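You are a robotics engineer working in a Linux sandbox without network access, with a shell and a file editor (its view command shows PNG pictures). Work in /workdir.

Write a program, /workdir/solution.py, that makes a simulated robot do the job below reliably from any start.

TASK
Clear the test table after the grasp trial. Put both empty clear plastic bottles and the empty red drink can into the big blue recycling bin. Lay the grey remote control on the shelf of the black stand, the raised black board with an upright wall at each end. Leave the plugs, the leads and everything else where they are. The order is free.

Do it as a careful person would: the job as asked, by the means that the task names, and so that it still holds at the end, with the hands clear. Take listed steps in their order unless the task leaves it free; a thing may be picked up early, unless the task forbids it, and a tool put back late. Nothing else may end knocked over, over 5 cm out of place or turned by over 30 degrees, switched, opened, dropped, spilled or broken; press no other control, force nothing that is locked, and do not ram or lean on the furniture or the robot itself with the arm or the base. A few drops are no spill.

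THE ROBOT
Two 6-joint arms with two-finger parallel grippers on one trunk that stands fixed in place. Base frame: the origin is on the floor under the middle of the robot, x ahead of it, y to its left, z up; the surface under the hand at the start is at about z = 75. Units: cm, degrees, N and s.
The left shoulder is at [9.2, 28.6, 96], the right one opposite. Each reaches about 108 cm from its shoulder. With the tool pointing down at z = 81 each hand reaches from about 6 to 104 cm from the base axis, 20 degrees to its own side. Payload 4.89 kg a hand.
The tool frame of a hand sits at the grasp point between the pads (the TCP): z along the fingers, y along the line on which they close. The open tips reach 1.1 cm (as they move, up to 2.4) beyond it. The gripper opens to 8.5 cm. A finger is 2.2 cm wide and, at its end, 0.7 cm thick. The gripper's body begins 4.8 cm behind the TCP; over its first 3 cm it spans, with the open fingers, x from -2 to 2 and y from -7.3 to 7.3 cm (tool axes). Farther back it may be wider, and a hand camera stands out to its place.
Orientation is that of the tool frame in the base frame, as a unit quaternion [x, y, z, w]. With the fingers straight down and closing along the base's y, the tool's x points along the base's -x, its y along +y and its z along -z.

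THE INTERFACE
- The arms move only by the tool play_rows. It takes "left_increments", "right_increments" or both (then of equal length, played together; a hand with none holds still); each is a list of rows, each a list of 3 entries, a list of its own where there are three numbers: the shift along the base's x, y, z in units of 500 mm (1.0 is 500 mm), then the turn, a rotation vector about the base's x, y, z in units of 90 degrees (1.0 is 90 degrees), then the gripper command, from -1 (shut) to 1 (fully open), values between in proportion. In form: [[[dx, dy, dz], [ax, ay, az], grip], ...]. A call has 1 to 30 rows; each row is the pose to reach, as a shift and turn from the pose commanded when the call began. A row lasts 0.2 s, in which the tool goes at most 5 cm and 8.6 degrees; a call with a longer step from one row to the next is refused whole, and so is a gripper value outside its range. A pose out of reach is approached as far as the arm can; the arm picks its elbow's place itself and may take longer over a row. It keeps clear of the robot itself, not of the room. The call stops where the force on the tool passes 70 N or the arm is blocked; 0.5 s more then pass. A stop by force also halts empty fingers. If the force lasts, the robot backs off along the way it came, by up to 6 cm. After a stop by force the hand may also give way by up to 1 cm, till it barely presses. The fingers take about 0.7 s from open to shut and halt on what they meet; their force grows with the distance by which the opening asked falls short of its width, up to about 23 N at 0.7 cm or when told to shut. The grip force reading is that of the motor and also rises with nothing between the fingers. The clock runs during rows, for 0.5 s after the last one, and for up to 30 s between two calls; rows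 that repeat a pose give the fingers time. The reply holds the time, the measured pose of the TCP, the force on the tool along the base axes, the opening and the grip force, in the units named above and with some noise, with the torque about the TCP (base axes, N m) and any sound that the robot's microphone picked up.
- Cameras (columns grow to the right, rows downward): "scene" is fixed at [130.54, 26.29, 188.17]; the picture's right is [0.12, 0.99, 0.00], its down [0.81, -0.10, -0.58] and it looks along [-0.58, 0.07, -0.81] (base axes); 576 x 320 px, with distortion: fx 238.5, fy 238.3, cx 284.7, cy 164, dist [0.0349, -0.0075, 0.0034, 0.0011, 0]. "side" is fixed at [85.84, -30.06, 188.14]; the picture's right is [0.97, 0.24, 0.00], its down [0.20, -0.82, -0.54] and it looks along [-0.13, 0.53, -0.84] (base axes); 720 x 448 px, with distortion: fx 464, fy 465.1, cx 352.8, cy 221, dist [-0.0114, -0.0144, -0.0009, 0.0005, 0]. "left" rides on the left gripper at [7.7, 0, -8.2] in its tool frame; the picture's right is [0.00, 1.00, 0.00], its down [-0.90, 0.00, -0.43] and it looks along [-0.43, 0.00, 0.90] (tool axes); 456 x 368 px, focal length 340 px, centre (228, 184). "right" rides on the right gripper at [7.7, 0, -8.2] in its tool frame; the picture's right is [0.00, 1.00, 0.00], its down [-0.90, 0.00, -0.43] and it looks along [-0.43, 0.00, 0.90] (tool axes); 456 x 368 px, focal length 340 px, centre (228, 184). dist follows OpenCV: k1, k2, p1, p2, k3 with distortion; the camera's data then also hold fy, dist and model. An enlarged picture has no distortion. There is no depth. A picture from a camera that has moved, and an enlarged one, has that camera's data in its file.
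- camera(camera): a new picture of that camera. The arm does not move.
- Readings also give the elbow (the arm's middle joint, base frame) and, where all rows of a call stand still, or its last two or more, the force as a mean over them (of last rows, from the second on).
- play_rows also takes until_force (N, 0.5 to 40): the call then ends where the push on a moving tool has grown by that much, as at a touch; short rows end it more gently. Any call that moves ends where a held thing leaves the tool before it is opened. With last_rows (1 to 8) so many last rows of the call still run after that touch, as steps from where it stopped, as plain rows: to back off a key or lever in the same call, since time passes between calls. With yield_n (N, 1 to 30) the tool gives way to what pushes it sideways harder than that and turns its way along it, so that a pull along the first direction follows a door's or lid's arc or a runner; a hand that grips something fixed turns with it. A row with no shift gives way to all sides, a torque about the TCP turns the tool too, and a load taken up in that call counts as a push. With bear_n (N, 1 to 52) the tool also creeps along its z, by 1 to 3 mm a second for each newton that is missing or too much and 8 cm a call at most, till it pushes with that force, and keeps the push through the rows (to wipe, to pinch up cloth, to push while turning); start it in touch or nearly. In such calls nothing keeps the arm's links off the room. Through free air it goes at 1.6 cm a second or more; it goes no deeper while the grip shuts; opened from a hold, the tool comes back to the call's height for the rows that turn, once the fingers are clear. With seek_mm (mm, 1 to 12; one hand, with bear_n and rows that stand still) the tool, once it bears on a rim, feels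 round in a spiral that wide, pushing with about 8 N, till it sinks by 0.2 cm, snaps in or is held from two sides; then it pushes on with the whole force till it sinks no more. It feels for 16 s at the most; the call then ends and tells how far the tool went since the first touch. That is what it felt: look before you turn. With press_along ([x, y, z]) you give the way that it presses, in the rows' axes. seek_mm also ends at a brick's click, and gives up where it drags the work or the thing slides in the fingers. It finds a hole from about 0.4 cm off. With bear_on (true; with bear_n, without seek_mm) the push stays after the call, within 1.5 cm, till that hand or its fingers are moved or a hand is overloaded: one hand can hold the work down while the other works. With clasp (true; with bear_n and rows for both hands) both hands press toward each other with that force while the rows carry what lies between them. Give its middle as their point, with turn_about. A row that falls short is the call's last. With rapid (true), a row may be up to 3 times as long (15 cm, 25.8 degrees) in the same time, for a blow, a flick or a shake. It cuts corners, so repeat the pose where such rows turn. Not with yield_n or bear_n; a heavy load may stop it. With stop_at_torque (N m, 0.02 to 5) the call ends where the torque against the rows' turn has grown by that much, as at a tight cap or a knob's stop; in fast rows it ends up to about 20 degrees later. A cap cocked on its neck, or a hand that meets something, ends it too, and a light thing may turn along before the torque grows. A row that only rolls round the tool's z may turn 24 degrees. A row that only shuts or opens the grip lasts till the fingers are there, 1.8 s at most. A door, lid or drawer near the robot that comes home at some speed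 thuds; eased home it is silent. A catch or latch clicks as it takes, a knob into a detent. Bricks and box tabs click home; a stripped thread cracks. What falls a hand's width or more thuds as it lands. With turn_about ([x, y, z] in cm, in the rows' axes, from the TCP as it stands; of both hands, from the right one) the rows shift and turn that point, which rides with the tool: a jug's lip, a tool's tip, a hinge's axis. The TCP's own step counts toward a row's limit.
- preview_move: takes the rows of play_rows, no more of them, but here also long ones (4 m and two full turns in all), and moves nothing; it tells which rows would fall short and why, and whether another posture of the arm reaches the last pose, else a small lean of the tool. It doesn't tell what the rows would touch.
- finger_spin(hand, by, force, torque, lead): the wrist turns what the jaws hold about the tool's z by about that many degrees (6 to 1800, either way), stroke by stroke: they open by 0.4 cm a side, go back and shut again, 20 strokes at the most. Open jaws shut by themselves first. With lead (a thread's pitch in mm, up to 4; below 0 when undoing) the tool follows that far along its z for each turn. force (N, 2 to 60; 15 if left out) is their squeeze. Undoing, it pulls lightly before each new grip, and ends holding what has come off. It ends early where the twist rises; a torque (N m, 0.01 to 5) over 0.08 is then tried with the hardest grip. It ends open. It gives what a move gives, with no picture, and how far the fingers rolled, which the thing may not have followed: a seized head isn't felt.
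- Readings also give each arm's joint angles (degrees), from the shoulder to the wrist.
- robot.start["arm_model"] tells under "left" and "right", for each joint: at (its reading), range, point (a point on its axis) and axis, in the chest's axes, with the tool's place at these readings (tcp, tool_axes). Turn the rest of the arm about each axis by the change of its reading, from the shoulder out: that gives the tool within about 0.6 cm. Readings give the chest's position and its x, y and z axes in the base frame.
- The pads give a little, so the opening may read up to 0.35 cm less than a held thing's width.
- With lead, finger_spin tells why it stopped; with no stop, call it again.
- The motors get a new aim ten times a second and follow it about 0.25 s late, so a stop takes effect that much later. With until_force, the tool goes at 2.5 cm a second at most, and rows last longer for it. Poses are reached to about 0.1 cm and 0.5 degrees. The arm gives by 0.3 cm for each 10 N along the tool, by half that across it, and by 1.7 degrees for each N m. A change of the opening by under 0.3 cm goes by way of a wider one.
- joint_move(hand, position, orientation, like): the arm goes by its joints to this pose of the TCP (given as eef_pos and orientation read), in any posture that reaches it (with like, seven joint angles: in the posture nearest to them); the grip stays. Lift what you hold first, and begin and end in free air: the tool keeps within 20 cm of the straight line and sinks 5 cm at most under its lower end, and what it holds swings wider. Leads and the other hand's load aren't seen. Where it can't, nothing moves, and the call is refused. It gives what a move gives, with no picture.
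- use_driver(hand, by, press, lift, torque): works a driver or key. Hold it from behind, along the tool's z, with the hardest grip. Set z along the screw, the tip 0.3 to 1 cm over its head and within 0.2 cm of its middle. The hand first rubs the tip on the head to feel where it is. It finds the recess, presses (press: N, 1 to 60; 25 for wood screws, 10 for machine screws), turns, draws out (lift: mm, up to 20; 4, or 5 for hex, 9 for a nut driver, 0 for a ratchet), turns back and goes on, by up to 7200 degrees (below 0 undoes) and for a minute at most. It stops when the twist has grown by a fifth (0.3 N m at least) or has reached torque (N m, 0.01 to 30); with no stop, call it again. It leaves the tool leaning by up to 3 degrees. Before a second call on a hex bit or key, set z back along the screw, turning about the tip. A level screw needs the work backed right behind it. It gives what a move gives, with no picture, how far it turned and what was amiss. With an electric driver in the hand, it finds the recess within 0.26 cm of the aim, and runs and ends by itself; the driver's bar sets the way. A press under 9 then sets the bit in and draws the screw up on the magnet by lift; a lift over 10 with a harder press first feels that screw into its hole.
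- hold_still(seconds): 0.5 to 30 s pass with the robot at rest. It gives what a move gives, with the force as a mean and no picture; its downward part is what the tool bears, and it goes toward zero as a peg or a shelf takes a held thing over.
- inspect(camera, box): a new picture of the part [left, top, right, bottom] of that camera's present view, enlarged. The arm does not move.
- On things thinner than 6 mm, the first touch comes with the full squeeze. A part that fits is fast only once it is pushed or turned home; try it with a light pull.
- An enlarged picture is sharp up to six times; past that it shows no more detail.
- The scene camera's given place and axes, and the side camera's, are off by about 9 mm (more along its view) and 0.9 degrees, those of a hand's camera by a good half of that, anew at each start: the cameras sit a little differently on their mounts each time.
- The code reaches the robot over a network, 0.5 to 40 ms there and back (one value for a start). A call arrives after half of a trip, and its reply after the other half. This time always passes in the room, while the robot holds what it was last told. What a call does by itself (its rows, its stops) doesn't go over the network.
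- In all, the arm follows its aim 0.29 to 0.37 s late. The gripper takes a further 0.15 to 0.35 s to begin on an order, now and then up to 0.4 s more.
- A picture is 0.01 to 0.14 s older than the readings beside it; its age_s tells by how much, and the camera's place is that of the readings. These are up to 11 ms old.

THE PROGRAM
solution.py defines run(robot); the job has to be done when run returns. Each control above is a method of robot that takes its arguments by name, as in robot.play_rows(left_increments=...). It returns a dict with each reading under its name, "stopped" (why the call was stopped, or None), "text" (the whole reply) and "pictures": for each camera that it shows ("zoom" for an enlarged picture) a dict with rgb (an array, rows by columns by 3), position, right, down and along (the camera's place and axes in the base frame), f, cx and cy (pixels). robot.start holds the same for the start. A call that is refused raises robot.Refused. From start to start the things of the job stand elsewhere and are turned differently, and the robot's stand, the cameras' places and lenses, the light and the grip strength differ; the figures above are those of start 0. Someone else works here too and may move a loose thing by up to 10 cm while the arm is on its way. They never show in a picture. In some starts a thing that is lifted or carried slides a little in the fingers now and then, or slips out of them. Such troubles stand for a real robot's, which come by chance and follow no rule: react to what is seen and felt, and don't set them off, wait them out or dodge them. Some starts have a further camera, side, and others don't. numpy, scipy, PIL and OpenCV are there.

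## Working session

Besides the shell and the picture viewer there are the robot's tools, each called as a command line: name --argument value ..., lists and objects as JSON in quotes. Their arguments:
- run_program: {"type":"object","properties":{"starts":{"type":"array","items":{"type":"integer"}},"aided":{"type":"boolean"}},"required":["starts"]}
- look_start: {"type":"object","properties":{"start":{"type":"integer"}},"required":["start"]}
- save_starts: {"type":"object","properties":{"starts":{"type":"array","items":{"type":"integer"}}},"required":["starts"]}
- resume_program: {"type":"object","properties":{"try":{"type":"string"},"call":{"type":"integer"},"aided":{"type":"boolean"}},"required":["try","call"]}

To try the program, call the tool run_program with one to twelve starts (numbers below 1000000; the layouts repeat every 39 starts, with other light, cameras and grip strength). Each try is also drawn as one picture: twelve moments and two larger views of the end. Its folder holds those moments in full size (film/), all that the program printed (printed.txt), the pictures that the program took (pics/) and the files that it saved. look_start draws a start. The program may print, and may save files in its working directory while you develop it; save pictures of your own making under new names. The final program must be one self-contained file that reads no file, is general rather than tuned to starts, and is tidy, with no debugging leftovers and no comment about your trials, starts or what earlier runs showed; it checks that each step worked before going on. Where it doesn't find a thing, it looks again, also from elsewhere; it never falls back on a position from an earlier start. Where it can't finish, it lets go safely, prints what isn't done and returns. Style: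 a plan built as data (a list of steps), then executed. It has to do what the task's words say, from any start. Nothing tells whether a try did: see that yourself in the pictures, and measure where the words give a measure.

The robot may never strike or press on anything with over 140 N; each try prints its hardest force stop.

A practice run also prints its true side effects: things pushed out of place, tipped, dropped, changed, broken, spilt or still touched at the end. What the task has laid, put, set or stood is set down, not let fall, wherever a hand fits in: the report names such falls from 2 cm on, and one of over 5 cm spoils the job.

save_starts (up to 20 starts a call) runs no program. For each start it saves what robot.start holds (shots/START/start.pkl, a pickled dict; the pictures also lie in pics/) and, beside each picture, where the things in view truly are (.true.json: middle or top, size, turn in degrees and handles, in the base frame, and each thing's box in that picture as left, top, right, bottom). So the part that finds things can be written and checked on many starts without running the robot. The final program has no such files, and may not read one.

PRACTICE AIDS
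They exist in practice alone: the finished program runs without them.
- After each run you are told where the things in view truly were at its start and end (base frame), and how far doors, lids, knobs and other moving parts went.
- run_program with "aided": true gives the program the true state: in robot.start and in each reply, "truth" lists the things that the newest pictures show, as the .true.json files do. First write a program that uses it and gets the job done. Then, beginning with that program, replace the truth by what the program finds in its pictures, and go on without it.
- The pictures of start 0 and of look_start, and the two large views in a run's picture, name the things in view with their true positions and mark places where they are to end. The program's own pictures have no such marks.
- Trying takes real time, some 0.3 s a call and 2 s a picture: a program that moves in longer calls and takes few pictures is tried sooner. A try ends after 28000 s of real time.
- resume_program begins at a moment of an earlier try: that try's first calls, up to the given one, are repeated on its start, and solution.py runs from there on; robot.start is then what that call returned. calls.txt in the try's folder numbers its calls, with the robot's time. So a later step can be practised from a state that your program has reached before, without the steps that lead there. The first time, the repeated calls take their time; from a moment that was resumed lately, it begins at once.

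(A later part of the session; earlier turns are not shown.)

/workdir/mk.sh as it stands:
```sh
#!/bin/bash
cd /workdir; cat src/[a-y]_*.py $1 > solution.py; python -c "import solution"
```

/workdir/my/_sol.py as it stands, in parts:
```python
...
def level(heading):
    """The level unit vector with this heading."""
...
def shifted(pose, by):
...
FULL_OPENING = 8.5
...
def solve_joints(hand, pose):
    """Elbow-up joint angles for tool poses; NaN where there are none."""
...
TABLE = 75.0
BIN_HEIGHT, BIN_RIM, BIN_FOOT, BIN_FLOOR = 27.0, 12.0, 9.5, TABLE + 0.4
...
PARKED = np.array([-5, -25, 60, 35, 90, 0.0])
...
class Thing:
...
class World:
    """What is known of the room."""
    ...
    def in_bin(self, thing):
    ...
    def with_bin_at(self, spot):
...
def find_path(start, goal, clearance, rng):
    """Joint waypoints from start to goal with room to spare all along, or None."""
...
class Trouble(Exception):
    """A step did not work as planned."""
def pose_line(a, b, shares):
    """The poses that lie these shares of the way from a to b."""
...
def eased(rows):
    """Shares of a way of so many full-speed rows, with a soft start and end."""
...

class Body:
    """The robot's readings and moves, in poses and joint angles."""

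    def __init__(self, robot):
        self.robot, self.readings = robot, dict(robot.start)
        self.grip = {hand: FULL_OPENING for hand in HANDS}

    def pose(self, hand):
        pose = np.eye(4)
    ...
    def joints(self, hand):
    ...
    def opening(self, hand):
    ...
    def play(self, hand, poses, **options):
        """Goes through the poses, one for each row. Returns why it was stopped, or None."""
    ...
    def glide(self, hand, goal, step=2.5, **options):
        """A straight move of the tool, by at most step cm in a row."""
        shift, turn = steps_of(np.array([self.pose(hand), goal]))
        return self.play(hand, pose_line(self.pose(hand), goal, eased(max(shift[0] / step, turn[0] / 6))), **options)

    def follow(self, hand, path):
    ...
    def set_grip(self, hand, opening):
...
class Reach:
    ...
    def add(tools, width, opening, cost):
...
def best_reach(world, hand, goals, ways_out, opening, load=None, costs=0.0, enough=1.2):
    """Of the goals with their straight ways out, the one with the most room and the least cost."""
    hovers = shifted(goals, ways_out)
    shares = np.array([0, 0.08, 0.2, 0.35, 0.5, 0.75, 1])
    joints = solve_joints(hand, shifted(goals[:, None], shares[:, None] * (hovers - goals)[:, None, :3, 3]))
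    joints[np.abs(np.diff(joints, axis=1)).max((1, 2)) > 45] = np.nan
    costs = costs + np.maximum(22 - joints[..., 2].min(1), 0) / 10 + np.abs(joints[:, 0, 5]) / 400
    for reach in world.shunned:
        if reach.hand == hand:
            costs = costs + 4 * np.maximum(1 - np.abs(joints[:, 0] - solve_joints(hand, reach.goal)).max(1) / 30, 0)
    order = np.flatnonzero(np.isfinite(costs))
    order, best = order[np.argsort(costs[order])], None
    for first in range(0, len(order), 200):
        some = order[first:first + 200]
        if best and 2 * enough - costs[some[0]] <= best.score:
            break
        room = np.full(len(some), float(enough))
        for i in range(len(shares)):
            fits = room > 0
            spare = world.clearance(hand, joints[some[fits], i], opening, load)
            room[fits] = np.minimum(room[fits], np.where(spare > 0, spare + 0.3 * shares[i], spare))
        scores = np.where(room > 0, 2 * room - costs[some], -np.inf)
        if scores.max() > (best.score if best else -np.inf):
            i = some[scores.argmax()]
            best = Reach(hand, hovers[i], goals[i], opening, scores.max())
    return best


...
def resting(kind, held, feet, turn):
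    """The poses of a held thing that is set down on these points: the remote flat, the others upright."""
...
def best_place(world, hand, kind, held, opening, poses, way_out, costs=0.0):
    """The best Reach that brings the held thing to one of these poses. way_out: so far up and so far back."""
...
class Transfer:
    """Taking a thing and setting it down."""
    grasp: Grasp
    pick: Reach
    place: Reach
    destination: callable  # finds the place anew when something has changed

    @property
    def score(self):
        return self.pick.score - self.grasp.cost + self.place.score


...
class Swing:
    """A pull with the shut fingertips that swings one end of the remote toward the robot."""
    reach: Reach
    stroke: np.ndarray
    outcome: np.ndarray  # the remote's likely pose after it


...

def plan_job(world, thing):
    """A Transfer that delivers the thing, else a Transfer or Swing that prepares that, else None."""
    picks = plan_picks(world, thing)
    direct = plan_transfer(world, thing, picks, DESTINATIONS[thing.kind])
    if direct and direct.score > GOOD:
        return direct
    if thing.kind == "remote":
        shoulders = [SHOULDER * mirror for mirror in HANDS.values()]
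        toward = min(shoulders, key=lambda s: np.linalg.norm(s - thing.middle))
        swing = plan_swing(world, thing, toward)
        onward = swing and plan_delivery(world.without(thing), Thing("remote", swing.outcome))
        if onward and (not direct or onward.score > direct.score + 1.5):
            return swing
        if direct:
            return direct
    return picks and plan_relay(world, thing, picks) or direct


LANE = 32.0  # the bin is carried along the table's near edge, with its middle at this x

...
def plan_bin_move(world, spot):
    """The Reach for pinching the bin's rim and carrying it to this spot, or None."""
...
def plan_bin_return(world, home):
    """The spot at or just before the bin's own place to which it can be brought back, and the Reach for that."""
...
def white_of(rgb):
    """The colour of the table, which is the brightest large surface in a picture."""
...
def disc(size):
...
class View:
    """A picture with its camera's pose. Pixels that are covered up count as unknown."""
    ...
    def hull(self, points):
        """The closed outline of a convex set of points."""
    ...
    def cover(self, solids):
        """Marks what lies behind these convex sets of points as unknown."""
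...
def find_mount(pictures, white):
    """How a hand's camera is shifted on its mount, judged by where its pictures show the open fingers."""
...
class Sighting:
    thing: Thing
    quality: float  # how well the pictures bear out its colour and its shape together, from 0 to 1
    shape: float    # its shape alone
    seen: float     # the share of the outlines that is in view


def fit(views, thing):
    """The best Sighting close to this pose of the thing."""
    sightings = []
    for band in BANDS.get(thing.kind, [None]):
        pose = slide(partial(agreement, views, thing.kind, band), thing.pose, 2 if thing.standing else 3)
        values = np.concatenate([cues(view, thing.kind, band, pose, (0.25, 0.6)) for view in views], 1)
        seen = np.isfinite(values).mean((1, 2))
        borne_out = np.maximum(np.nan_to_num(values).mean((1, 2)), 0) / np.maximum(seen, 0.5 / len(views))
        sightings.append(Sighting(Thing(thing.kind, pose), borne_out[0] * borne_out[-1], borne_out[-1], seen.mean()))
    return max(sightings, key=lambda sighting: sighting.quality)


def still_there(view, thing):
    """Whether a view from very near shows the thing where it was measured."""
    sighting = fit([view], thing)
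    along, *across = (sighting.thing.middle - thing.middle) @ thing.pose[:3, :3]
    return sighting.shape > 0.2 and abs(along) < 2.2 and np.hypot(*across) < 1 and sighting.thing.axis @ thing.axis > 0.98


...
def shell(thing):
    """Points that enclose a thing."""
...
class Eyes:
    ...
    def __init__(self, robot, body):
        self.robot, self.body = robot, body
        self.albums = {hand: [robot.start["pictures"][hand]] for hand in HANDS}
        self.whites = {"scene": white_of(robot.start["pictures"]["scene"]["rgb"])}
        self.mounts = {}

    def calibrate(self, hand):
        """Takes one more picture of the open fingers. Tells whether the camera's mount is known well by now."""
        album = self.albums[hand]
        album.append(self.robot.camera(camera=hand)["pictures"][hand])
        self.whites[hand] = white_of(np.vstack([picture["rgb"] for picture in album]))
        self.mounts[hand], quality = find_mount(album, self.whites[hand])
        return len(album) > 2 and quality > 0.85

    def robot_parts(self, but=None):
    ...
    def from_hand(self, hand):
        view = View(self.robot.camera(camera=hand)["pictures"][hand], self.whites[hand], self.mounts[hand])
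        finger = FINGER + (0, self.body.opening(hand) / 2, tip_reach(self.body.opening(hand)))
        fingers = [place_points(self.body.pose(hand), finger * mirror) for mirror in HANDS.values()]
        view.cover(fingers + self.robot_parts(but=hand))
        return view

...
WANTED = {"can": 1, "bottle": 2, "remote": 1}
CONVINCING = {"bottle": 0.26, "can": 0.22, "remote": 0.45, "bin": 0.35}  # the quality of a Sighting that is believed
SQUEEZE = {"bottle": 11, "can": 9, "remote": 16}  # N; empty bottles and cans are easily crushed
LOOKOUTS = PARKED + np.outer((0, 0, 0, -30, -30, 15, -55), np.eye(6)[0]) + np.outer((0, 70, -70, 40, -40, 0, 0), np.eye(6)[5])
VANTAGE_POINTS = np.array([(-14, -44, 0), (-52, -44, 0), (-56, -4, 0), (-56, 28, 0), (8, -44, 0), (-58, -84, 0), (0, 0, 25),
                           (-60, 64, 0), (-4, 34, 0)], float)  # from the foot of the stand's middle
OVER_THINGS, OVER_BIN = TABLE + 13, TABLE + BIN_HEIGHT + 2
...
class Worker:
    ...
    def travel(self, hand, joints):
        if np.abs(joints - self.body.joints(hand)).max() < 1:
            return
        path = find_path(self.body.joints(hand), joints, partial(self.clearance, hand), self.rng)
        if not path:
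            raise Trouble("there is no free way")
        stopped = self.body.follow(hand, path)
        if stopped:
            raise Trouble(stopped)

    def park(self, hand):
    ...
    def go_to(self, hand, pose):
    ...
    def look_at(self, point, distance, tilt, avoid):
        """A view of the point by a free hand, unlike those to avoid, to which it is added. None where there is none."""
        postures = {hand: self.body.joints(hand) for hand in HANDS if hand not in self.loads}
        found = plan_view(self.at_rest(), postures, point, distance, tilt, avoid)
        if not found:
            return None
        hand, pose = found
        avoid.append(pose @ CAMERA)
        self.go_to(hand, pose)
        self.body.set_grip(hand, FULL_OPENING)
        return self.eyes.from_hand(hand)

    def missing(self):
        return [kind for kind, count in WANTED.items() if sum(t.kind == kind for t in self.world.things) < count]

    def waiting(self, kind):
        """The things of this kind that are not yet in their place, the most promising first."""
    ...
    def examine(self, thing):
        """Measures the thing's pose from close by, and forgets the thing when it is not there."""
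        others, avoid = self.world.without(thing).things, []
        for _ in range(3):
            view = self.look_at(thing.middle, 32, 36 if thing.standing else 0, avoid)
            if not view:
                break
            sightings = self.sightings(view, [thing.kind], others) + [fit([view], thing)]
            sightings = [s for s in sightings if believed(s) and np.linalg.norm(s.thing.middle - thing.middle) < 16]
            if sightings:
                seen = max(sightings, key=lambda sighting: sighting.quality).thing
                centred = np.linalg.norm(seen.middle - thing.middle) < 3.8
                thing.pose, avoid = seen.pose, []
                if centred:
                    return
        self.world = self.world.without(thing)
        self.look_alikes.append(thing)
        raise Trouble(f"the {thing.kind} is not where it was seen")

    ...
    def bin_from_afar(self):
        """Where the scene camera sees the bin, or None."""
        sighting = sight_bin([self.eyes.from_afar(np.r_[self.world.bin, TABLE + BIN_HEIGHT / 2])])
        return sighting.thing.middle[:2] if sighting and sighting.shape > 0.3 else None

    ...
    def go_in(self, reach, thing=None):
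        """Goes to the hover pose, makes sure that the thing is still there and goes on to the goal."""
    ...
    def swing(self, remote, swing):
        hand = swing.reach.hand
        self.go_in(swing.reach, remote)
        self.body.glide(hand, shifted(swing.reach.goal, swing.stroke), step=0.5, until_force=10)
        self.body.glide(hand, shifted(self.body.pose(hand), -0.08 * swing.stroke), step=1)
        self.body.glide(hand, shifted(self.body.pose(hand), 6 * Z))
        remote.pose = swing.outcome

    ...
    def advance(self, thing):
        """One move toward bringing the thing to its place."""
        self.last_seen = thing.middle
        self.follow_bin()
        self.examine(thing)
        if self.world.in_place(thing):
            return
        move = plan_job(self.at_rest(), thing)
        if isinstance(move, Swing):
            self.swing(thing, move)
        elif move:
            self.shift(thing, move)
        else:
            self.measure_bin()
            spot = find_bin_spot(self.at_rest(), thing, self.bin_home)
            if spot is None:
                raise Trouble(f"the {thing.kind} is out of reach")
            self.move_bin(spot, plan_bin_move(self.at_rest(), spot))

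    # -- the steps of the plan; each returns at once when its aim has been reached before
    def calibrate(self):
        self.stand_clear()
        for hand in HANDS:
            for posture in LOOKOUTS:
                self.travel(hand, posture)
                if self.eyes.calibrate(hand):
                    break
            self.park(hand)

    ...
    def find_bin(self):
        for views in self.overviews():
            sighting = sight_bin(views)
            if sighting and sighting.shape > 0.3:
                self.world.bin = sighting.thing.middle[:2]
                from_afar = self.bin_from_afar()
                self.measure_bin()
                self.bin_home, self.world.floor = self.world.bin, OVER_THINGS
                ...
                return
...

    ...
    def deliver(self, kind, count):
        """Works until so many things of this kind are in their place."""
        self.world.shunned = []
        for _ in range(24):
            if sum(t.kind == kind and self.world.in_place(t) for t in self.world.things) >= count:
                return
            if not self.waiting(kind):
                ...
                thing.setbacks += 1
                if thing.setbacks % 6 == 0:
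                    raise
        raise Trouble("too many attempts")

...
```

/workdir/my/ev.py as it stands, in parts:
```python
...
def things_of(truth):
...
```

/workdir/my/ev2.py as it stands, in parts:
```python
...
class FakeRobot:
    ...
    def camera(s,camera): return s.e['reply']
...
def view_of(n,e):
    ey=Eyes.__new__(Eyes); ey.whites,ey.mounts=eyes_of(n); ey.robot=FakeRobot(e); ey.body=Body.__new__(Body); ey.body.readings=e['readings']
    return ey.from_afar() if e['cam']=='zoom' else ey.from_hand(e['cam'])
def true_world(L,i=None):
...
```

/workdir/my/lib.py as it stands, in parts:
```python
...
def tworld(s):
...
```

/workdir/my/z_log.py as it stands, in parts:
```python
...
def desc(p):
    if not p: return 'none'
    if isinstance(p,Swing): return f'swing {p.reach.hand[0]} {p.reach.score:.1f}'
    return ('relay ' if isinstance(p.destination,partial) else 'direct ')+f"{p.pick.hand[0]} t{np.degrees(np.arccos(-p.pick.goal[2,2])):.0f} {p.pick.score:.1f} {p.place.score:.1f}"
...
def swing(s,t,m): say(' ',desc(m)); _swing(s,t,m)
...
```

View /workdir/my/m.png

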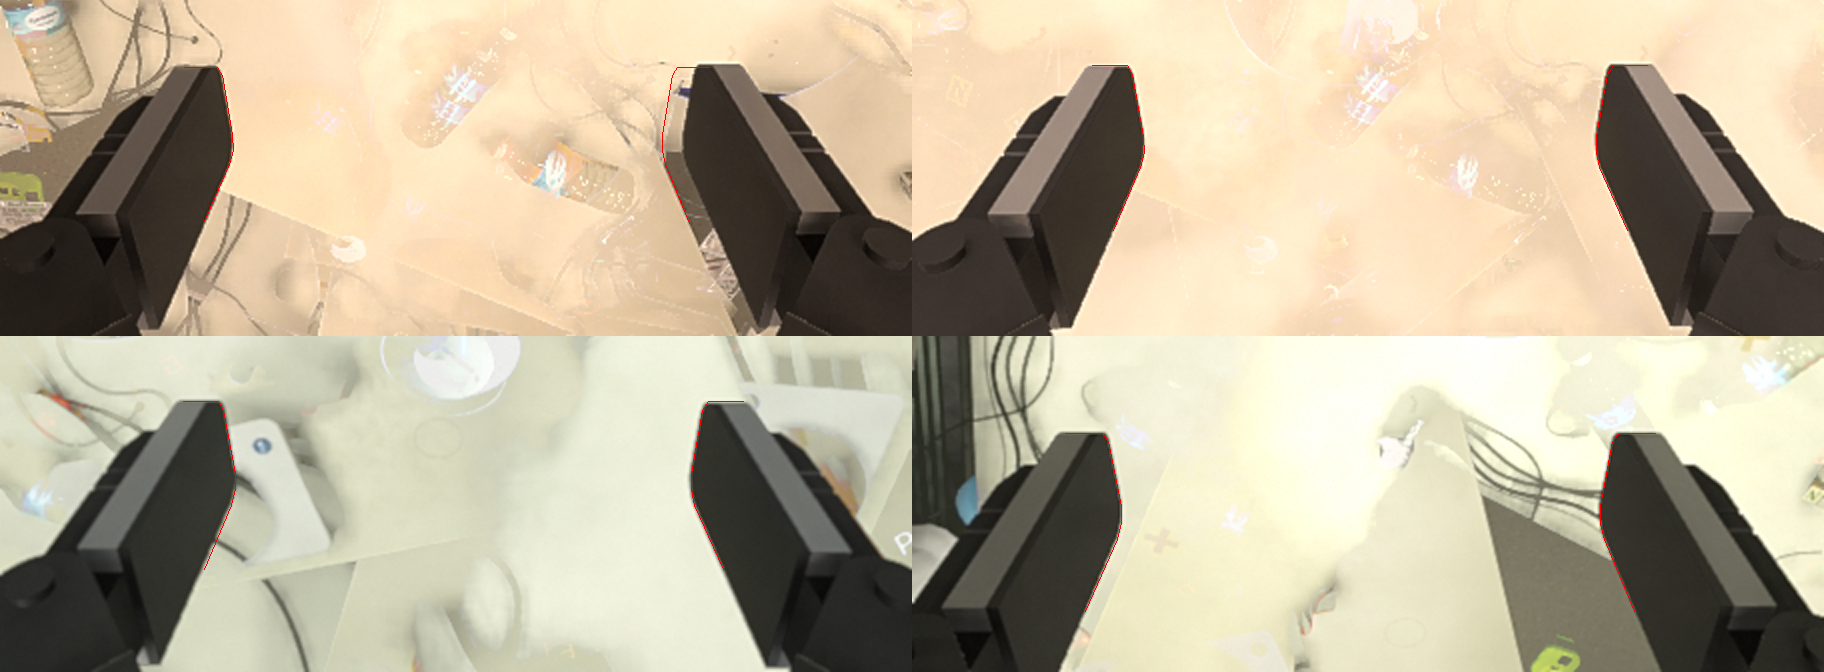

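```bash
cd /workdir; cat > my/ed.py <<'E'
def sub(p,a,b):
    p='/workdir/src/'+[f for f in __import__('os').listdir('/workdir/src') if f.startswith(p+'_')][0]
    s=open(p).read(); assert s.count(a)==1,(p,s.count(a),a); open(p,'w').write(s.replace(a,b))
E
cd my; python - <<'E'
from ed import sub
sub('d','''            costs = costs + 4 * np.maximum(1 - np.abs(joints[:, 0] - solve_joints(hand, reach.goal)).max(1) / 30, 0)
''','''            costs = np.where(np.abs(joints[:, 0] - solve_joints(hand, reach.goal))[:, :5].max(1) < 15, np.inf, costs)
''')
sub('d','''    reach: Reach
    stroke''','''    pick: Reach
    stroke''')
sub('d','''def plan_job(world, thing):
    """A Transfer that delivers the thing, else a Transfer or Swing that prepares that, else None."""
''','''def best_move(world, thing):
    """A Transfer that delivers the thing, else a Transfer or Swing that prepares that, else None."""
''')
sub('d','''LANE = 32.0''','''def plan_job(world, thing):
    """The best move to whose beginning the arm has a free way, or None."""
    for _ in range(5):
        move = best_move(world, thing)
        if not move:
            break
        pick = move.pick
        clearance = partial(world.clearance, pick.hand, opening=pick.opening)
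        if find_path(PARKED, solve_joints(pick.hand, pick.hover), clearance, np.random.default_rng(0)):
            return move
        world = replace(world, shunned=world.shunned + [pick])
    return None


LANE = 32.0''')
sub('c','''        return self.play(hand, pose_line(self.pose(hand), goal, eased(max(shift[0] / step, turn[0] / 6))), **options)
''','''        stopped = self.play(hand, pose_line(self.pose(hand), goal, eased(max(shift[0] / step, turn[0] / 6))), **options)
        return self.glide(hand, goal, step) if by_slip(stopped) and not options else stopped
''')
sub('c','''class Body:''','''def by_slip(stopped):
    return bool(stopped) and "left the tool" in stopped


class Body:''')
sub('f','''    shape: float    # its shape alone
''','''    cue: float      # the better of the two
''')
sub('f',"borne_out[0] * borne_out[-1], borne_out[-1],","borne_out[0] * borne_out[-1], borne_out.max(),")
sub('f',"sighting.shape > 0.2","sighting.cue > 0.33")
sub('g','''        self.mounts = {}

    def calibrate(self, hand):
        """Takes one more picture of the open fingers. Tells whether the camera's mount is known well by now."""
        album = self.albums[hand]
        album.append(self.robot.camera(camera=hand)["pictures"][hand])
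        self.whites[hand] = white_of(np.vstack([picture["rgb"] for picture in album]))
        self.mounts[hand], quality = find_mount(album, self.whites[hand])
        return len(album) > 2 and quality > 0.85
''','''        self.mounts, self.calibrated = {}, set()

    def calibrate(self, hand, picture):
        """Learns the camera's white and its mount from one more picture of the open fingers."""
        album = self.albums[hand]
        album.append(picture)
        self.whites[hand] = white_of(np.vstack([picture["rgb"] for picture in album]))
        self.mounts[hand], quality = find_mount(album, self.whites[hand])
        if len(album) > 2 and quality > 0.88 or len(album) > 15:
            self.calibrated.add(hand)
''')
sub('g','''        view = View(self.robot.camera(camera=hand)["pictures"][hand], self.whites[hand], self.mounts[hand])
''','''        picture = self.robot.camera(camera=hand)["pictures"][hand]
        if hand not in self.calibrated and self.body.opening(hand) > FULL_OPENING - 0.15:
            self.calibrate(hand, picture)
        view = View(picture, self.whites[hand], self.mounts[hand])
''')
sub('h','''"bin": 0.35}''','''"bin": 0.15}''')
sub('h','''LOOKOUTS = PARKED + np.outer((0, 0, 0, -30, -30, 15, -55), np.eye(6)[0]) + np.outer((0, 70, -70, 40, -40, 0, 0), np.eye(6)[5])
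''','''LOOKOUTS = PARKED + np.array([(0, 0, 0, 0, 0, 0), (0, 0, 0, 0, 20, 0), (0, 0, 0, 0, -20, 0), (-30, 10, 0, 20, 0, 0)])
OVER_NEAR_TABLE = PARKED + np.array([(0, 0, 0, -22, 0, 0), (0, 0, 0, -16, -18, 0), (0, 0, 0, -26, 16, 0), (0, 0, 0, -24, -32, 0)])
''')
sub('h','''        if stopped:
            raise Trouble(stopped)
''','''        if by_slip(stopped) and hand not in self.loads:
            self.travel(hand, joints)
        elif stopped:
            raise Trouble(stopped)
''')
sub('h','''        self.go_to(hand, pose)
        self.body.set_grip(hand, FULL_OPENING)
''','''        try:
            self.go_to(hand, pose)
        except Trouble:
            return None
        self.body.set_grip(hand, FULL_OPENING)
''')
sub('h','''            if not view:
                break
            sightings''','''            if not view:
                continue
            sightings''')
sub('h',"if sighting and sighting.shape > 0.3 else","if sighting and sighting.cue > 0.3 else")
sub('h',"if sighting and sighting.shape > 0.3:","if sighting and sighting.cue > 0.3:")
sub('h','''        hand = swing.reach.hand
        self.go_in(swing.reach, remote)
        self.body.glide(hand, shifted(swing.reach.goal,''','''        hand = swing.pick.hand
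        self.go_in(swing.pick, remote)
        self.body.glide(hand, shifted(swing.pick.goal,''')
sub('h','''            if spot is None:
''','''            if spot is None:
                self.world.shunned = []
                thing.setbacks += 2
''')
sub('h','''            for posture in LOOKOUTS:
                self.travel(hand, posture)
                if self.eyes.calibrate(hand):
                    break
''','''            for posture in OVER_NEAR_TABLE:
                if hand not in self.eyes.calibrated:
                    self.travel(hand, posture)
                    self.eyes.from_hand(hand)
''')
sub('h','''        self.world.shunned = []
        for _ in range(24):''','''        self.world.shunned = []
        for thing in self.world.things:
            thing.setbacks = 0
        for _ in range(24):''')
sub('h','''                if thing.setbacks % 6 == 0:
''','''                if all(t.setbacks >= 6 for t in self.waiting(kind) + [thing]):
''')
E
sed -i 's/p\.reach\./p.pick./g' t3.py z_log.py; sed -i 's/ey.whites,ey.mounts=eyes_of(n);/ey.whites,ey.mounts=eyes_of(n); ey.calibrated=set(HANDS);/' ev2.py
cat > t23.py <<'E'
from lib import *
import time
print(World(floor=OVER_BIN).clearance('left',LOOKOUTS),World(floor=OVER_BIN).clearance('left',OVER_NEAR_TABLE))
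w=tworld(7); w.stand[0,3]=96.3
for b,can in(((35.1,28.0),(29.1,72.1)),((36.1,27.6),(29.4,72))):
    w.bin=np.array(b); th=w.things[0]; th.pose[:2,3]=can; t=time.time()
    print(plan_job(w,th) is None,time.time()-t); home=np.array([35.1,28.])
    for shift in (26,-26,34,18):
        spot=np.array([LANE,w.bin[1]-shift]); trial=w.with_bin_at(spot)
        print(shift,bool(plan_bin_move(w,spot)),bool(plan_bin_return(replace(trial,things=[]),home)),bool(plan_job(trial,th)),time.time()-t)
    w.things=w.things[:1]
E
python t23.py
```

```text
[5.99034309 2.79344621 5.99034309 4.43875694] [4.27181745 5.99034309 0.08427778 5.99034309]
True 6.656476736068726
26 True True True 9.277703523635864
-26 True True True 11.548189163208008
34 True True True 14.627110004425049
18 True True True 17.533788442611694
True 9.915121793746948
26 True True True 11.993608713150024
-26 True True True 13.988258600234985
34 True True True 16.31205177307129
18 True True True 18.631168603897095
```

```bash
cd /workdir/my; python - <<'E'
from ed import sub
sub('h',"(0, 0, 0, -26, 16, 0)","(18, 0, 0, -20, 0, 0)")
sub('d','''    poses = resting(kind, held, feet, turn)
    return best_place(world, hand, kind, held, min(width + 2, FULL_OPENING), poses, (BIN_HEIGHT + 3, 0), costs)
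''','''    poses, opening, way_out = resting(kind, held, feet, turn), min(width + 2, FULL_OPENING), (BIN_HEIGHT + 3, 0)
    reach = best_place(world, hand, kind, held, opening, poses, way_out, costs)
    if not reach and kind == "can" and any(map(world.in_bin, world.things)):  # the hand has to ease the bottles aside
        reach = best_place(world.outside_bin(), hand, kind, held, opening, poses, way_out, costs)
    return reach
''')
sub('d',"    outside = replace(world, things=[t for t in world.things if not world.in_bin(t)])\n","    outside = world.outside_bin()\n")
sub('b','''    def from_stand(self''','''    def outside_bin(self):
        return replace(self, things=[t for t in self.things if not self.in_bin(t)])

    def from_stand(self''')
sub('h',"self.world.things.append(Thing(kinds[0]","self.world.things.append(Thing(kinds[0]")
E
python -c "
from lib import *
print(World(floor=OVER_BIN).clearance('left',OVER_NEAR_TABLE))"; cd ..; ./mk.sh my/z_log.py
```

```text
[4.27181745 5.99034309 4.44641891 5.99034309]
```

run_program --starts '[7,0,21,33,17,30]' --aided true

```text
start 7: the program ran to its end; ended at 614 s after 214 calls; force stops 0; side effects: none; picture: runs/017_start7/film.png
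truly, at the start (base frame, cm): water bottle middle [69.4, 5.1, 78.1], turned -121.0 degrees; recycling bin middle [35.1, 28.5, 88.5], turned -85.0 degrees; water bottle middle [83.1, 20.3, 78.1], turned -21.0 degrees; drink can middle [29.5, 72.1, 81.1], turned 59.0 degrees; remote control middle [105.7, 12.3, 75.9], turned -78.0 degrees; black stand shelf top [96.8, 54.8, 100.6], turned -90.0 degrees
truly, at the end (base frame, cm): water bottle middle [39.7, 25.7, 85.5], turned 63.0 degrees; recycling bin middle [35.2, 27.8, 88.5], turned -79.0 degrees; water bottle middle [35.3, 33.0, 85.5], turned 123.0 degrees; drink can middle [31.8, 25.0, 81.5], turned -156.0 degrees; remote control middle [91.2, 54.8, 101.5], turned 60.0 degrees; black stand shelf top [96.8, 54.8, 100.6], turned -90.0 degrees
truly, parts that move: rail carriage slides from 0 (shut) to 90 (open) mm: 0 at the start, 0 to 0 on the way, 0 at the end; remote power button slides from 0 (shut) to 1 (open) mm: -0 at the start, -0 to -0 on the way, -0 at the end; remote page four button slides from 0 (shut) to 1 (open) mm: -0 at the start, -0 to -0 on the way, -0 at the end; remote page two button slides from 0 (shut) to 1 (open) mm: -0 at the start, -0 to -0 on the way, -0 at the end; remote dimmer button slides from 0 (shut) to 1 (open) mm: -0 at the start, -0 to -0 on the way, -0 at the end; remote page three button slides from 0 (shut) to 1 (open) mm: -0 at the start, -0 to -0 on the way, -0 at the end; remote page one button slides from 0 (shut) to 1 (open) mm: -0 at the start, -0 to -0 on the way, -0 at the end; remote brighter button slides from 0 (shut) to 1 (open) mm: -0 at the start, -0 to -0 on the way, -0 at the end
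   27 p9 bin[35.4,28.1,75.0]S err 0.5 0d t0
   46 p14 stand [96.3 54.8] 0.0 0.52
   58 p17 search remote[105.1,12.6,76.0]101 err 0.7 -0d t0 | bottle[82.9,20.6,78.2]-110 err 0.4 0d t90 | bottle[69.2,5.6,78.2]148 err 0.5 -0d t90 | can[28.8,72.6,81.1]S err 0.8 0d t0
   62 p19 exam can[29.2,72.1,81.1]S err 0.3 0d t0
   76 p20 bin[35.4,28.1,75.0]S err 0.5 0d t0
  125 p21 bin[31.3,2.5,75.0]S err 0.3 0d t0
  132 p23 exam can[29.1,72.1,81.1]S err 0.4 0d t0
  132 p23   direct l t24 2.4 1.8
  194 p26 bin[31.7,2.4,75.0]S err 0.4 0d t0
  199 p28 exam bottle[69.4,5.3,78.2]149 err 0.2 0d t90
  199 p28   relay l t0 2.4 2.3
  246 p31 exam bottle[34.7,22.4,85.2]S err 0.2 0d t0
  246 p31   direct r t12 2.4 2.1
  309 p34 bin[31.3,1.9,75.0]S err 0.3 0d t0
  316 p36 exam bottle[83.1,20.1,78.2]-110 err 0.2 0d t90
  316 p36   direct l t44 2.2 1.4
  390 p39 bin[31.3,2.5,75.0]S err 0.3 0d t0
  399 p41 exam remote[105.6,12.5,76.0]102 err 0.3 0d t0
  406 p42 bin[31.1,1.7,75.0]S err 0.5 0d t0
  452 p43 bin[33.4,-24.3,75.0]S err 0.4 0d t0
  466 p45 exam remote[105.8,12.4,76.0]102 err 0.1 0d t0
  466 p45   swing l -4.8
  498 p48 exam remote[102.6,8.4,76.0]144 err 0.2 -0d t0
  498 p48   direct l t24 2.3 2.3
  540 p50 exam remote[91.3,55.0,101.6]59 err 0.3 -0d t0
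  551 p51 bin[33.3,-24.4,75.0]S err 0.4 0d t0
  609 p52 bin[35.5,27.4,75.0]S err 0.5 0d t0
All is done.
  614 p52 []

start 0: the program ran to its end; ended at 547 s after 203 calls; force stops 0; side effects: none; picture: runs/017_start0/film.png
truly, at the start (base frame, cm): water bottle middle [69.4, 5.1, 78.1], turned -121.0 degrees; recycling bin middle [35.0, 28.8, 88.5], turned -3.0 degrees; water bottle middle [83.1, 20.3, 78.1], turned -21.0 degrees; drink can middle [34.5, 53.1, 81.1], turned 78.0 degrees; remote control middle [101.9, 8.6, 75.9], turned -132.0 degrees; black stand shelf top [96.8, 54.8, 100.6], turned -90.0 degrees
truly, at the end (base frame, cm): water bottle middle [29.1, 28.1, 85.2], turned -44.0 degrees; recycling bin middle [35.0, 28.6, 88.5], turned 4.0 degrees; water bottle middle [39.6, 30.7, 85.5], turned 147.0 degrees; drink can middle [33.9, 23.6, 81.5], turned -169.0 degrees; remote control middle [92.2, 54.6, 101.5], turned -120.0 degrees; black stand shelf top [96.8, 54.8, 100.6], turned -90.0 degrees
truly, parts that move: rail carriage slides from 0 (shut) to 90 (open) mm: 0 at the start, 0 to 0 on the way, 0 at the end; remote dimmer button slides from 0 (shut) to 1 (open) mm: -0 at the start, -0 to -0 on the way, -0 at the end; remote page two button slides from 0 (shut) to 1 (open) mm: -0 at the start, -0 to -0 on the way, -0 at the end; remote power button slides from 0 (shut) to 1 (open) mm: -0 at the start, -0 to -0 on the way, -0 at the end; remote brighter button slides from 0 (shut) to 1 (open) mm: -0 at the start, -0 to -0 on the way, -0 at the end; remote page one button slides from 0 (shut) to 1 (open) mm: -0 at the start, -0 to -0 on the way, -0 at the end; remote page four button slides from 0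 (shut) to 1 (open) mm: -0 at the start, -0 to -0 on the way, -0 at the end; remote page three button slides from 0 (shut) to 1 (open) mm: -0 at the start, -0 to -0 on the way, -0 at the end
   27 p9 bin[34.9,28.5,75.0]S err 0.3 0d t0
   42 p14 stand [97.2 54.8] 0.0 0.59
   54 p17 search remote[101.6,8.9,76.0]48 err 0.4 0d t0 | bottle[69.4,5.5,78.2]148 err 0.4 -0d t90 | bottle[83.0,20.5,78.2]-110 err 0.2 0d t90 | can[34.3,53.4,81.1]S err 0.4 0d t0
   58 p19 exam can[34.2,53.2,81.1]S err 0.3 0d t0
   58 p19   direct l t24 1.6 1.8
  125 p22 bin[35.1,29.0,75.0]S err 0.2 0d t0
  130 p24 exam bottle[69.5,5.1,78.2]148 err 0.1 -0d t90
  130 p24   relay l t0 2.4 2.3
  176 p27 exam bottle[35.6,6.8,85.2]S err 0.1 0d t0
  176 p27   direct l t12 2.4 2.3
  230 p30 bin[35.0,28.5,75.0]S err 0.3 0d t0
  240 p32 exam bottle[83.2,20.4,78.2]-110 err 0.1 0d t90
  240 p32   relay l t15 2.2 1.9
  288 p35 exam bottle[53.3,46.6,85.2]S err 0.3 0d t0
  288 p35   direct l t12 2.4 2.4
  341 p38 bin[35.0,28.5,75.0]S err 0.3 0d t0
  348 p40 exam remote[101.9,8.5,76.0]48 err 0.1 0d t0
  356 p41 bin[34.7,28.7,75.0]S err 0.3 0d t0
  402 p42 bin[30.9,54.6,75.0]S err 0.3 0d t0
  414 p44 exam remote[102.0,8.5,76.0]48 err 0.2 0d t0
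  414 p44   swing l -3.8
  446 p47 exam remote[100.8,13.2,76.0]2 err 0.1 -0d t0
  446 p47   direct l t24 2.4 2.3
  489 p49 exam remote[92.3,54.7,101.6]60 err 0.2 0d t0
  495 p50 bin[31.0,54.1,75.0]S err 0.3 0d t0
  541 p51 bin[35.0,28.8,75.0]S err 0.2 0d t0
All is done.
  547 p51 []

start 21: the program ran to its end; ended at 532 s after 198 calls; force stops 0; side effects: none; picture: runs/017_start21/film.png
truly, at the start (base frame, cm): water bottle middle [69.4, -64.9, 78.1], turned -121.0 degrees; recycling bin middle [32.0, -48.9, 88.5], turned -92.0 degrees; water bottle middle [83.1, -49.7, 78.1], turned -21.0 degrees; drink can middle [47.8, 6.0, 81.1], turned -39.0 degrees; remote control middle [98.3, -60.9, 75.9], turned 81.0 degrees; black stand shelf top [96.7, -15.2, 100.6], turned -90.0 degrees
truly, at the end (base frame, cm): water bottle middle [27.1, -48.4, 85.5], turned -108.0 degrees; recycling bin middle [32.2, -48.7, 88.5], turned -94.0 degrees; water bottle middle [34.6, -53.4, 85.5], turned 86.0 degrees; drink can middle [35.0, -44.4, 81.5], turned -13.0 degrees; remote control middle [82.3, -15.0, 101.5], turned -108.0 degrees; black stand shelf top [96.7, -15.2, 100.6], turned -90.0 degrees
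truly, parts that move: turntable run button slides from 0 (shut) to 2 (open) mm: -0 at the start, -0 to -0 on the way, -0 at the end; rail carriage slides from 0 (shut) to 90 (open) mm: 0 at the start, 0 to 0 on the way, 0 at the end; remote brighter button slides from 0 (shut) to 1 (open) mm: -0 at the start, -0 to -0 on the way, -0 at the end; remote page one button slides from 0 (shut) to 1 (open) mm: -0 at the start, -0 to -0 on the way, -0 at the end; remote power button slides from 0 (shut) to 1 (open) mm: -0 at the start, -0 to -0 on the way, -0 at the end; remote page three button slides from 0 (shut) to 1 (open) mm: -0 at the start, -0 to -0 on the way, -0 at the end; remote dimmer button slides from 0 (shut) to 1 (open) mm: -0 at the start, -0 to -0 on the way, -0 at the end; remote page two button slides from 0 (shut) to 1 (open) mm: -0 at the start, -0 to -0 on the way, -0 at the end
   27 p9 bin[32.1,-48.8,75.0]S err 0.2 0d t0
   43 p14 stand [ 97.2 -15.2] 0.0 0.64
   60 p18 search remote[98.0,-60.9,76.0]80 err 0.3 -1d t0 | bottle[69.2,-64.7,78.2]148 err 0.3 -1d t90 | bottle[83.0,-49.7,78.2]-110 err 0.2 0d t90 | can[47.7,6.1,81.1]S err 0.1 0d t0
   63 p20 exam can[47.8,6.2,81.1]S err 0.2 0d t0
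   63 p20   direct r t24 2.4 1.9
   80 p21 STOP stopped in row 2 (right hand): the held thing left the tool; the commanded pose is now the measured 
  124 p23 bin[32.1,-48.7,75.0]S err 0.2 0d t0
  130 p25 exam bottle[69.3,-64.7,78.2]148 err 0.2 -0d t90
  130 p25   relay r t15 2.4 2.2
  171 p28 exam bottle[35.1,-71.1,85.2]S err 0.2 0d t0
  171 p28   direct r t12 2.2 2.0
  231 p31 bin[32.0,-48.9,75.0]S err 0.0 0d t0
  237 p33 exam bottle[83.0,-49.7,78.2]-110 err 0.1 0d t90
  237 p33   relay r t0 2.2 2.3
  286 p36 exam bottle[53.1,-23.0,85.2]S err 0.0 0d t0
  286 p36   direct r t12 2.4 2.0
  339 p39 bin[32.0,-48.9,75.0]S err 0.0 0d t0
  346 p41 exam remote[98.1,-60.7,76.0]80 err 0.3 -1d t0
  356 p42 bin[32.1,-48.9,75.0]S err 0.2 0d t0
  402 p43 bin[31.4,-74.3,75.0]S err 0.3 0d t0
  408 p45 exam remote[98.2,-60.7,76.0]80 err 0.2 -1d t0
  408 p45   swing r -3.3
  438 p48 exam remote[93.6,-62.8,76.0]129 err 0.2 -0d t0
  438 p48   direct r t0 2.2 2.2
  481 p50 exam remote[82.2,-14.8,101.6]71 err 0.2 -0d t0
  487 p51 bin[31.5,-74.5,75.0]S err 0.1 0d t0
  528 p52 bin[32.3,-48.5,75.0]S err 0.2 0d t0
All is done.
  532 p52 []

start 33: the program ran to its end; ended at 493 s after 181 calls; force stops 0; side effects: none; picture: runs/017_start33/film.png
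truly, at the start (base frame, cm): water bottle middle [69.4, -4.9, 78.1], turned -121.0 degrees; recycling bin middle [37.6, 50.8, 88.5], turned 90.0 degrees; water bottle middle [83.1, 10.3, 78.1], turned -21.0 degrees; drink can middle [62.8, 37.8, 81.1], turned -177.0 degrees; remote control middle [100.6, -0.6, 75.9], turned 98.0 degrees; black stand shelf top [96.8, 44.8, 100.6], turned -90.0 degrees
truly, at the end (base frame, cm): water bottle middle [35.2, 57.5, 85.5], turned -165.0 degrees; recycling bin middle [40.2, 57.4, 88.5], turned 89.0 degrees; water bottle middle [43.0, 62.0, 85.5], turned 105.0 degrees; drink can middle [42.9, 52.5, 81.5], turned -20.0 degrees; remote control middle [94.7, 45.3, 101.5], turned 120.0 degrees; black stand shelf top [96.8, 44.8, 100.6], turned -90.0 degrees
truly, parts that move: remote power button slides from 0 (shut) to 1 (open) mm: -0 at the start, -0 to -0 on the way, -0 at the end; remote brighter button slides from 0 (shut) to 1 (open) mm: -0 at the start, -0 to -0 on the way, -0 at the end; remote page one button slides from 0 (shut) to 1 (open) mm: -0 at the start, -0 to -0 on the way, -0 at the end; remote page three button slides from 0 (shut) to 1 (open) mm: -0 at the start, -0 to -0 on the way, -0 at the end; turntable run button slides from 0 (shut) to 2 (open) mm: -0 at the start, -0 to -0 on the way, -0 at the end; remote dimmer button slides from 0 (shut) to 1 (open) mm: -0 at the start, -0 to -0 on the way, -0 at the end; remote page two button slides from 0 (shut) to 1 (open) mm: -0 at the start, -0 to -0 on the way, -0 at the end; remote page four button slides from 0 (shut) to 1 (open) mm: -0 at the start, -0 to -0 on the way, -0 at the end
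   27 p9 bin[37.8,51.0,75.0]S err 0.3 0d t0
   42 p14 stand [97.3 45. ] 0.0 0.66
   57 p17 search remote[100.5,-0.7,76.0]98 err 0.1 0d t0 | bottle[69.4,-5.0,78.2]148 err 0.1 -0d t90 | bottle[83.1,10.2,78.2]-110 err 0.1 0d t90 | can[62.9,37.8,81.1]S err 0.1 0d t0
   61 p19 exam can[62.9,37.8,81.1]S err 0.1 0d t0
   61 p19   relay r t24 2.4 2.4
  110 p22 exam can[53.4,37.0,81.1]S err 0.1 0d t0
  110 p22   direct l t24 2.1 1.4
  161 p25 bin[40.1,57.5,75.0]S err 0.1 0d t0
  161 p25 BIN SEEMED MOVED
  190 p26 touch 0.9 6.7
  202 p27 bin[40.4,57.4,75.0]S err 0.2 0d t0
  211 p29 exam bottle[69.4,-5.0,78.2]149 err 0.1 0d t90
  211 p29   relay l t15 2.4 2.2
  254 p32 exam bottle[53.7,37.3,85.2]S err 0.2 0d t0
  254 p32   direct l t12 2.4 2.3
  295 p34 touch 1.4 10.0
  307 p35 bin[40.4,57.5,75.0]S err 0.2 0d t0
  314 p37 exam bottle[83.2,10.3,78.2]-110 err 0.1 0d t90
  314 p37   direct l t44 2.1 1.4
the bottle seems to have been moved; trying again
  337 p40 exam bottle[83.3,10.3,78.2]-110 err 0.2 0d t90
  337 p40   direct l t44 2.1 1.4
  404 p42 bin[40.4,57.4,75.0]S err 0.2 0d t0
  413 p44 exam remote[100.5,-0.7,76.0]98 err 0.1 0d t0
  413 p44   swing l -3.7
  445 p47 exam remote[97.9,-4.3,76.0]151 err 0.1 0d t0
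  445 p47   direct l t32 2.4 2.2
  487 p49 exam remote[94.8,45.3,101.6]120 err 0.1 0d t0
All is done.
  493 p49 []

start 17: the program ran to its end; ended at 401 s after 146 calls; force stops 0; side effects: none; picture: runs/017_start17/film.png
truly, at the start (base frame, cm): water bottle middle [69.4, 5.1, 78.1], turned -121.0 degrees; recycling bin middle [36.1, 59.1, 88.5], turned 66.0 degrees; water bottle middle [83.1, 20.3, 78.1], turned -21.0 degrees; drink can middle [40.9, 80.6, 81.1], turned 176.0 degrees; remote control middle [104.7, 9.1, 75.9], turned -122.0 degrees; black stand shelf top [96.8, 54.8, 100.6], turned -90.0 degrees
truly, at the end (base frame, cm): water bottle middle [31.1, 58.9, 85.5], turned -135.0 degrees; recycling bin middle [36.1, 59.1, 88.5], turned 66.0 degrees; water bottle middle [38.6, 63.8, 85.5], turned 105.0 degrees; drink can middle [38.7, 54.9, 81.5], turned 146.0 degrees; remote control middle [87.6, 54.6, 101.5], turned 133.0 degrees; black stand shelf top [96.8, 54.8, 100.6], turned -90.0 degrees
truly, parts that move: turntable run button slides from 0 (shut) to 2 (open) mm: -0 at the start, -0 to -0 on the way, -0 at the end; remote dimmer button slides from 0 (shut) to 1 (open) mm: -0 at the start, -0 to -0 on the way, -0 at the end; remote page two button slides from 0 (shut) to 1 (open) mm: -0 at the start, -0 to -0 on the way, -0 at the end; remote page four button slides from 0 (shut) to 1 (open) mm: -0 at the start, -0 to -0 on the way, -0 at the end; remote page one button slides from 0 (shut) to 1 (open) mm: -0 at the start, -0 to -0 on the way, -0 at the end; remote brighter button slides from 0 (shut) to 1 (open) mm: -0 at the start, -0 to -0 on the way, -0 at the end; remote page three button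 slides from 0 (shut) to 1 (open) mm: -0 at the start, -0 to -0 on the way, -0 at the end; remote power button slides from 0 (shut) to 1 (open) mm: -0 at the start, -0 to -0 on the way, -0 at the end
   33 p9 bin[36.2,59.2,75.0]S err 0.1 0d t0
   50 p14 stand [97.5 54.8] 0.0 0.55
   66 p18 search remote[104.7,9.0,76.0]58 err 0.1 0d t0 | bottle[69.5,5.2,78.2]148 err 0.1 -0d t90 | bottle[83.2,20.3,78.2]-110 err 0.1 0d t90 | can[41.0,80.8,81.1]S err 0.2 0d t0
   71 p20 exam can[40.8,80.5,81.1]S err 0.1 0d t0
   71 p20   direct l t24 2.1 1.6
  126 p23 bin[36.2,59.1,75.0]S err 0.1 0d t0
  135 p25 exam bottle[69.4,5.1,78.2]148 err 0.1 -0d t90
  135 p25   relay l t28 2.4 2.2
  184 p28 exam bottle[53.5,46.9,85.2]S err 0.1 0d t0
  184 p28   direct l t12 2.4 2.3
  238 p31 bin[36.2,59.1,75.0]S err 0.1 0d t0
  244 p33 exam bottle[83.2,20.3,78.2]-110 err 0.1 0d t90
  244 p33   direct l t56 2.2 1.2
  311 p36 bin[36.2,59.0,75.0]S err 0.1 0d t0
  322 p38 exam remote[104.6,9.1,76.0]58 err 0.1 0d t0
  322 p38   swing l -5.0
  352 p41 exam remote[102.5,13.6,76.0]8 err 0.2 -1d t0
  352 p41   direct l t32 2.4 2.2
  395 p43 exam remote[87.6,54.6,101.6]132 err 0.0 -1d t0
All is done.
  401 p43 []

start 30: the program ran to its end; ended at 497 s after 190 calls; force stops 0; side effects: none; picture: runs/017_start30/film.png
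truly, at the start (base frame, cm): water bottle middle [69.4, -74.9, 78.1], turned -121.0 degrees; recycling bin middle [31.5, -57.8, 88.5], turned -80.0 degrees; water bottle middle [83.1, -59.7, 78.1], turned -21.0 degrees; drink can middle [39.8, 1.3, 81.1], turned 43.0 degrees; remote control middle [101.2, -76.7, 75.9], turned -176.0 degrees; black stand shelf top [96.7, -25.2, 100.6], turned -90.0 degrees
truly, at the end (base frame, cm): water bottle middle [26.4, -56.6, 85.5], turned -8.0 degrees; recycling bin middle [31.5, -58.0, 88.5], turned -79.0 degrees; water bottle middle [32.7, -62.5, 85.5], turned 106.0 degrees; drink can middle [34.7, -53.9, 81.5], turned 44.0 degrees; remote control middle [99.8, -25.2, 101.5], turned -132.0 degrees; black stand shelf top [96.7, -25.2, 100.6], turned -90.0 degrees
truly, parts that move: turntable run button slides from 0 (shut) to 2 (open) mm: -0 at the start, -0 to -0 on the way, -0 at the end; rail carriage slides from 0 (shut) to 90 (open) mm: 0 at the start, 0 to 0 on the way, 0 at the end; remote power button slides from 0 (shut) to 1 (open) mm: -0 at the start, -0 to -0 on the way, -0 at the end; remote page two button slides from 0 (shut) to 1 (open) mm: -0 at the start, -0 to -0 on the way, -0 at the end; remote dimmer button slides from 0 (shut) to 1 (open) mm: -0 at the start, -0 to -0 on the way, -0 at the end; remote page one button slides from 0 (shut) to 1 (open) mm: -0 at the start, -0 to -0 on the way, -0 at the end; remote brighter button slides from 0 (shut) to 1 (open) mm: -0 at the start, -0 to -0 on the way, -0 at the end; remote page four button slides from 0 (shut) to 1 (open) mm: -0 at the start, -0 to -0 on the way, -0 at the end
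   30 p9 bin[31.4,-57.9,75.0]S err 0.2 0d t0
   46 p14 stand [ 97.4 -25.1] 0.0 0.64
   61 p18 search remote[101.1,-76.5,76.0]4 err 0.2 0d t0 | bottle[83.2,-59.6,78.2]-110 err 0.1 0d t90 | bottle[69.5,-74.7,78.2]148 err 0.2 -0d t90 | can[39.7,1.5,81.1]S err 0.2 0d t0
   65 p20 exam can[39.7,1.5,81.1]S err 0.2 0d t0
   65 p20   direct r t24 2.4 1.8
  123 p23 bin[31.5,-57.9,75.0]S err 0.1 0d t0
  130 p25 exam bottle[69.5,-75.0,78.2]148 err 0.1 -0d t90
  130 p25   relay r t15 2.1 2.1
  172 p28 exam bottle[35.2,-81.1,85.2]S err 0.1 0d t0
  172 p28   direct r t12 2.4 2.3
  225 p31 bin[31.4,-57.7,75.0]S err 0.1 0d t0
  230 p33 exam bottle[83.2,-59.7,78.2]-110 err 0.1 0d t90
  230 p33   relay r t0 2.2 2.3
  277 p36 exam bottle[53.4,-33.2,85.2]S err 0.0 0d t0
  277 p36   direct r t12 2.4 2.3
  333 p39 bin[31.5,-57.9,75.0]S err 0.1 0d t0
  340 p41 exam remote[101.2,-76.8,76.0]4 err 0.1 0d t0
  347 p42 bin[31.4,-57.9,75.0]S err 0.1 0d t0
  386 p43 bin[31.8,-84.1,75.0]S err 0.1 0d t0
  397 p45 exam remote[101.3,-76.8,76.0]4 err 0.1 0d t0
  397 p45   direct r t32 2.3 2.3
  439 p47 exam remote[100.0,-25.2,101.6]47 err 0.2 -0d t0
  445 p48 bin[31.6,-84.0,75.0]S err 0.2 0d t0
  485 p49 bin[31.5,-58.1,75.0]S err 0.1 0d t0
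All is done.
  497 p49 []
```

```bash
cd /workdir/my; export OMP_NUM_THREADS=1; cat > t24.py <<'E'
from ev2 import *
def area(view,spot):
    inside=np.zeros(view.maps["blue"].shape,np.uint8); opening=np.r_[spot,TABLE+BIN_HEIGHT]+(BIN_RIM-2)*level(np.arange(0,360,10.0))
    cv2.fillConvexPoly(inside,np.round(view.hull(opening)).astype(np.int32),1)
    mask=cv2.morphologyEx(inside*(view.maps["blue"]<0.7),cv2.MORPH_OPEN,disc(view.scale))
    st=cv2.connectedComponentsWithStats(mask)[2]; return int((st[1:,4]/view.scale**2).max(initial=0))
for p in sorted(glob.glob('../runs/01[67]_*')):
    n=p.split('/')[-1]; L=log(n); out=[]
    for i,e in enumerate(L):
        if e['note']!='measure_bin': continue
        w=true_world(L,i+1); T=[t for t in things_of(e['reply']['truth']) if w.in_bin(t)]; r=[]
        for skip in [None]+T:
            v=view_of(n,e); v.cover([shell(t) for t in T if t is not skip]); r.append(area(v,w.bin))
        out.append(f"{r[0]}/"+','.join(map(str,r[1:])))
    print(n,*out[:10])
E
python t24.py
```

```text
016_start1 0/ 0/38 0/32,37 0/33,33,40 0/31,32,41 0/53,12,12 0/54,0,7
016_start7 0/ 0/33 0/33,33 0/32,33 0/53,45 0/52,46 0/35,32 0/33,33 0/32,32 0/33,32
016_start9 0/ 0/ 0/ 0/ 0/45 0/31,42 1/33,38,48 0/33,41,43 0/31,30,37
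017_start0 0/ 0/37 0/35,38 0/35,33,39 0/38,35,39 17/53,50,64 19/48,42,67 0/47,32,35
017_start17 0/ 0/36 0/46,37 0/47,41,37
017_start21 0/ 0/34 0/36,36 0/36,33,36 0/34,33,36 4/36,38,44 2/40,43,46 0/34,32,34
017_start30 0/ 0/37 0/36,37 0/34,34,36 0/37,35,37 0/53,44,40 0/53,52,40 0/35,33,37
017_start33 0/ 0/ 0/37 0/47,38 0/48,47,38
017_start7 0/ 0/ 0/ 0/44 3/36,38 3/43,44,39 3/48,56,44 0/39,45,40 0/41,47,40 0/35,36,37
```

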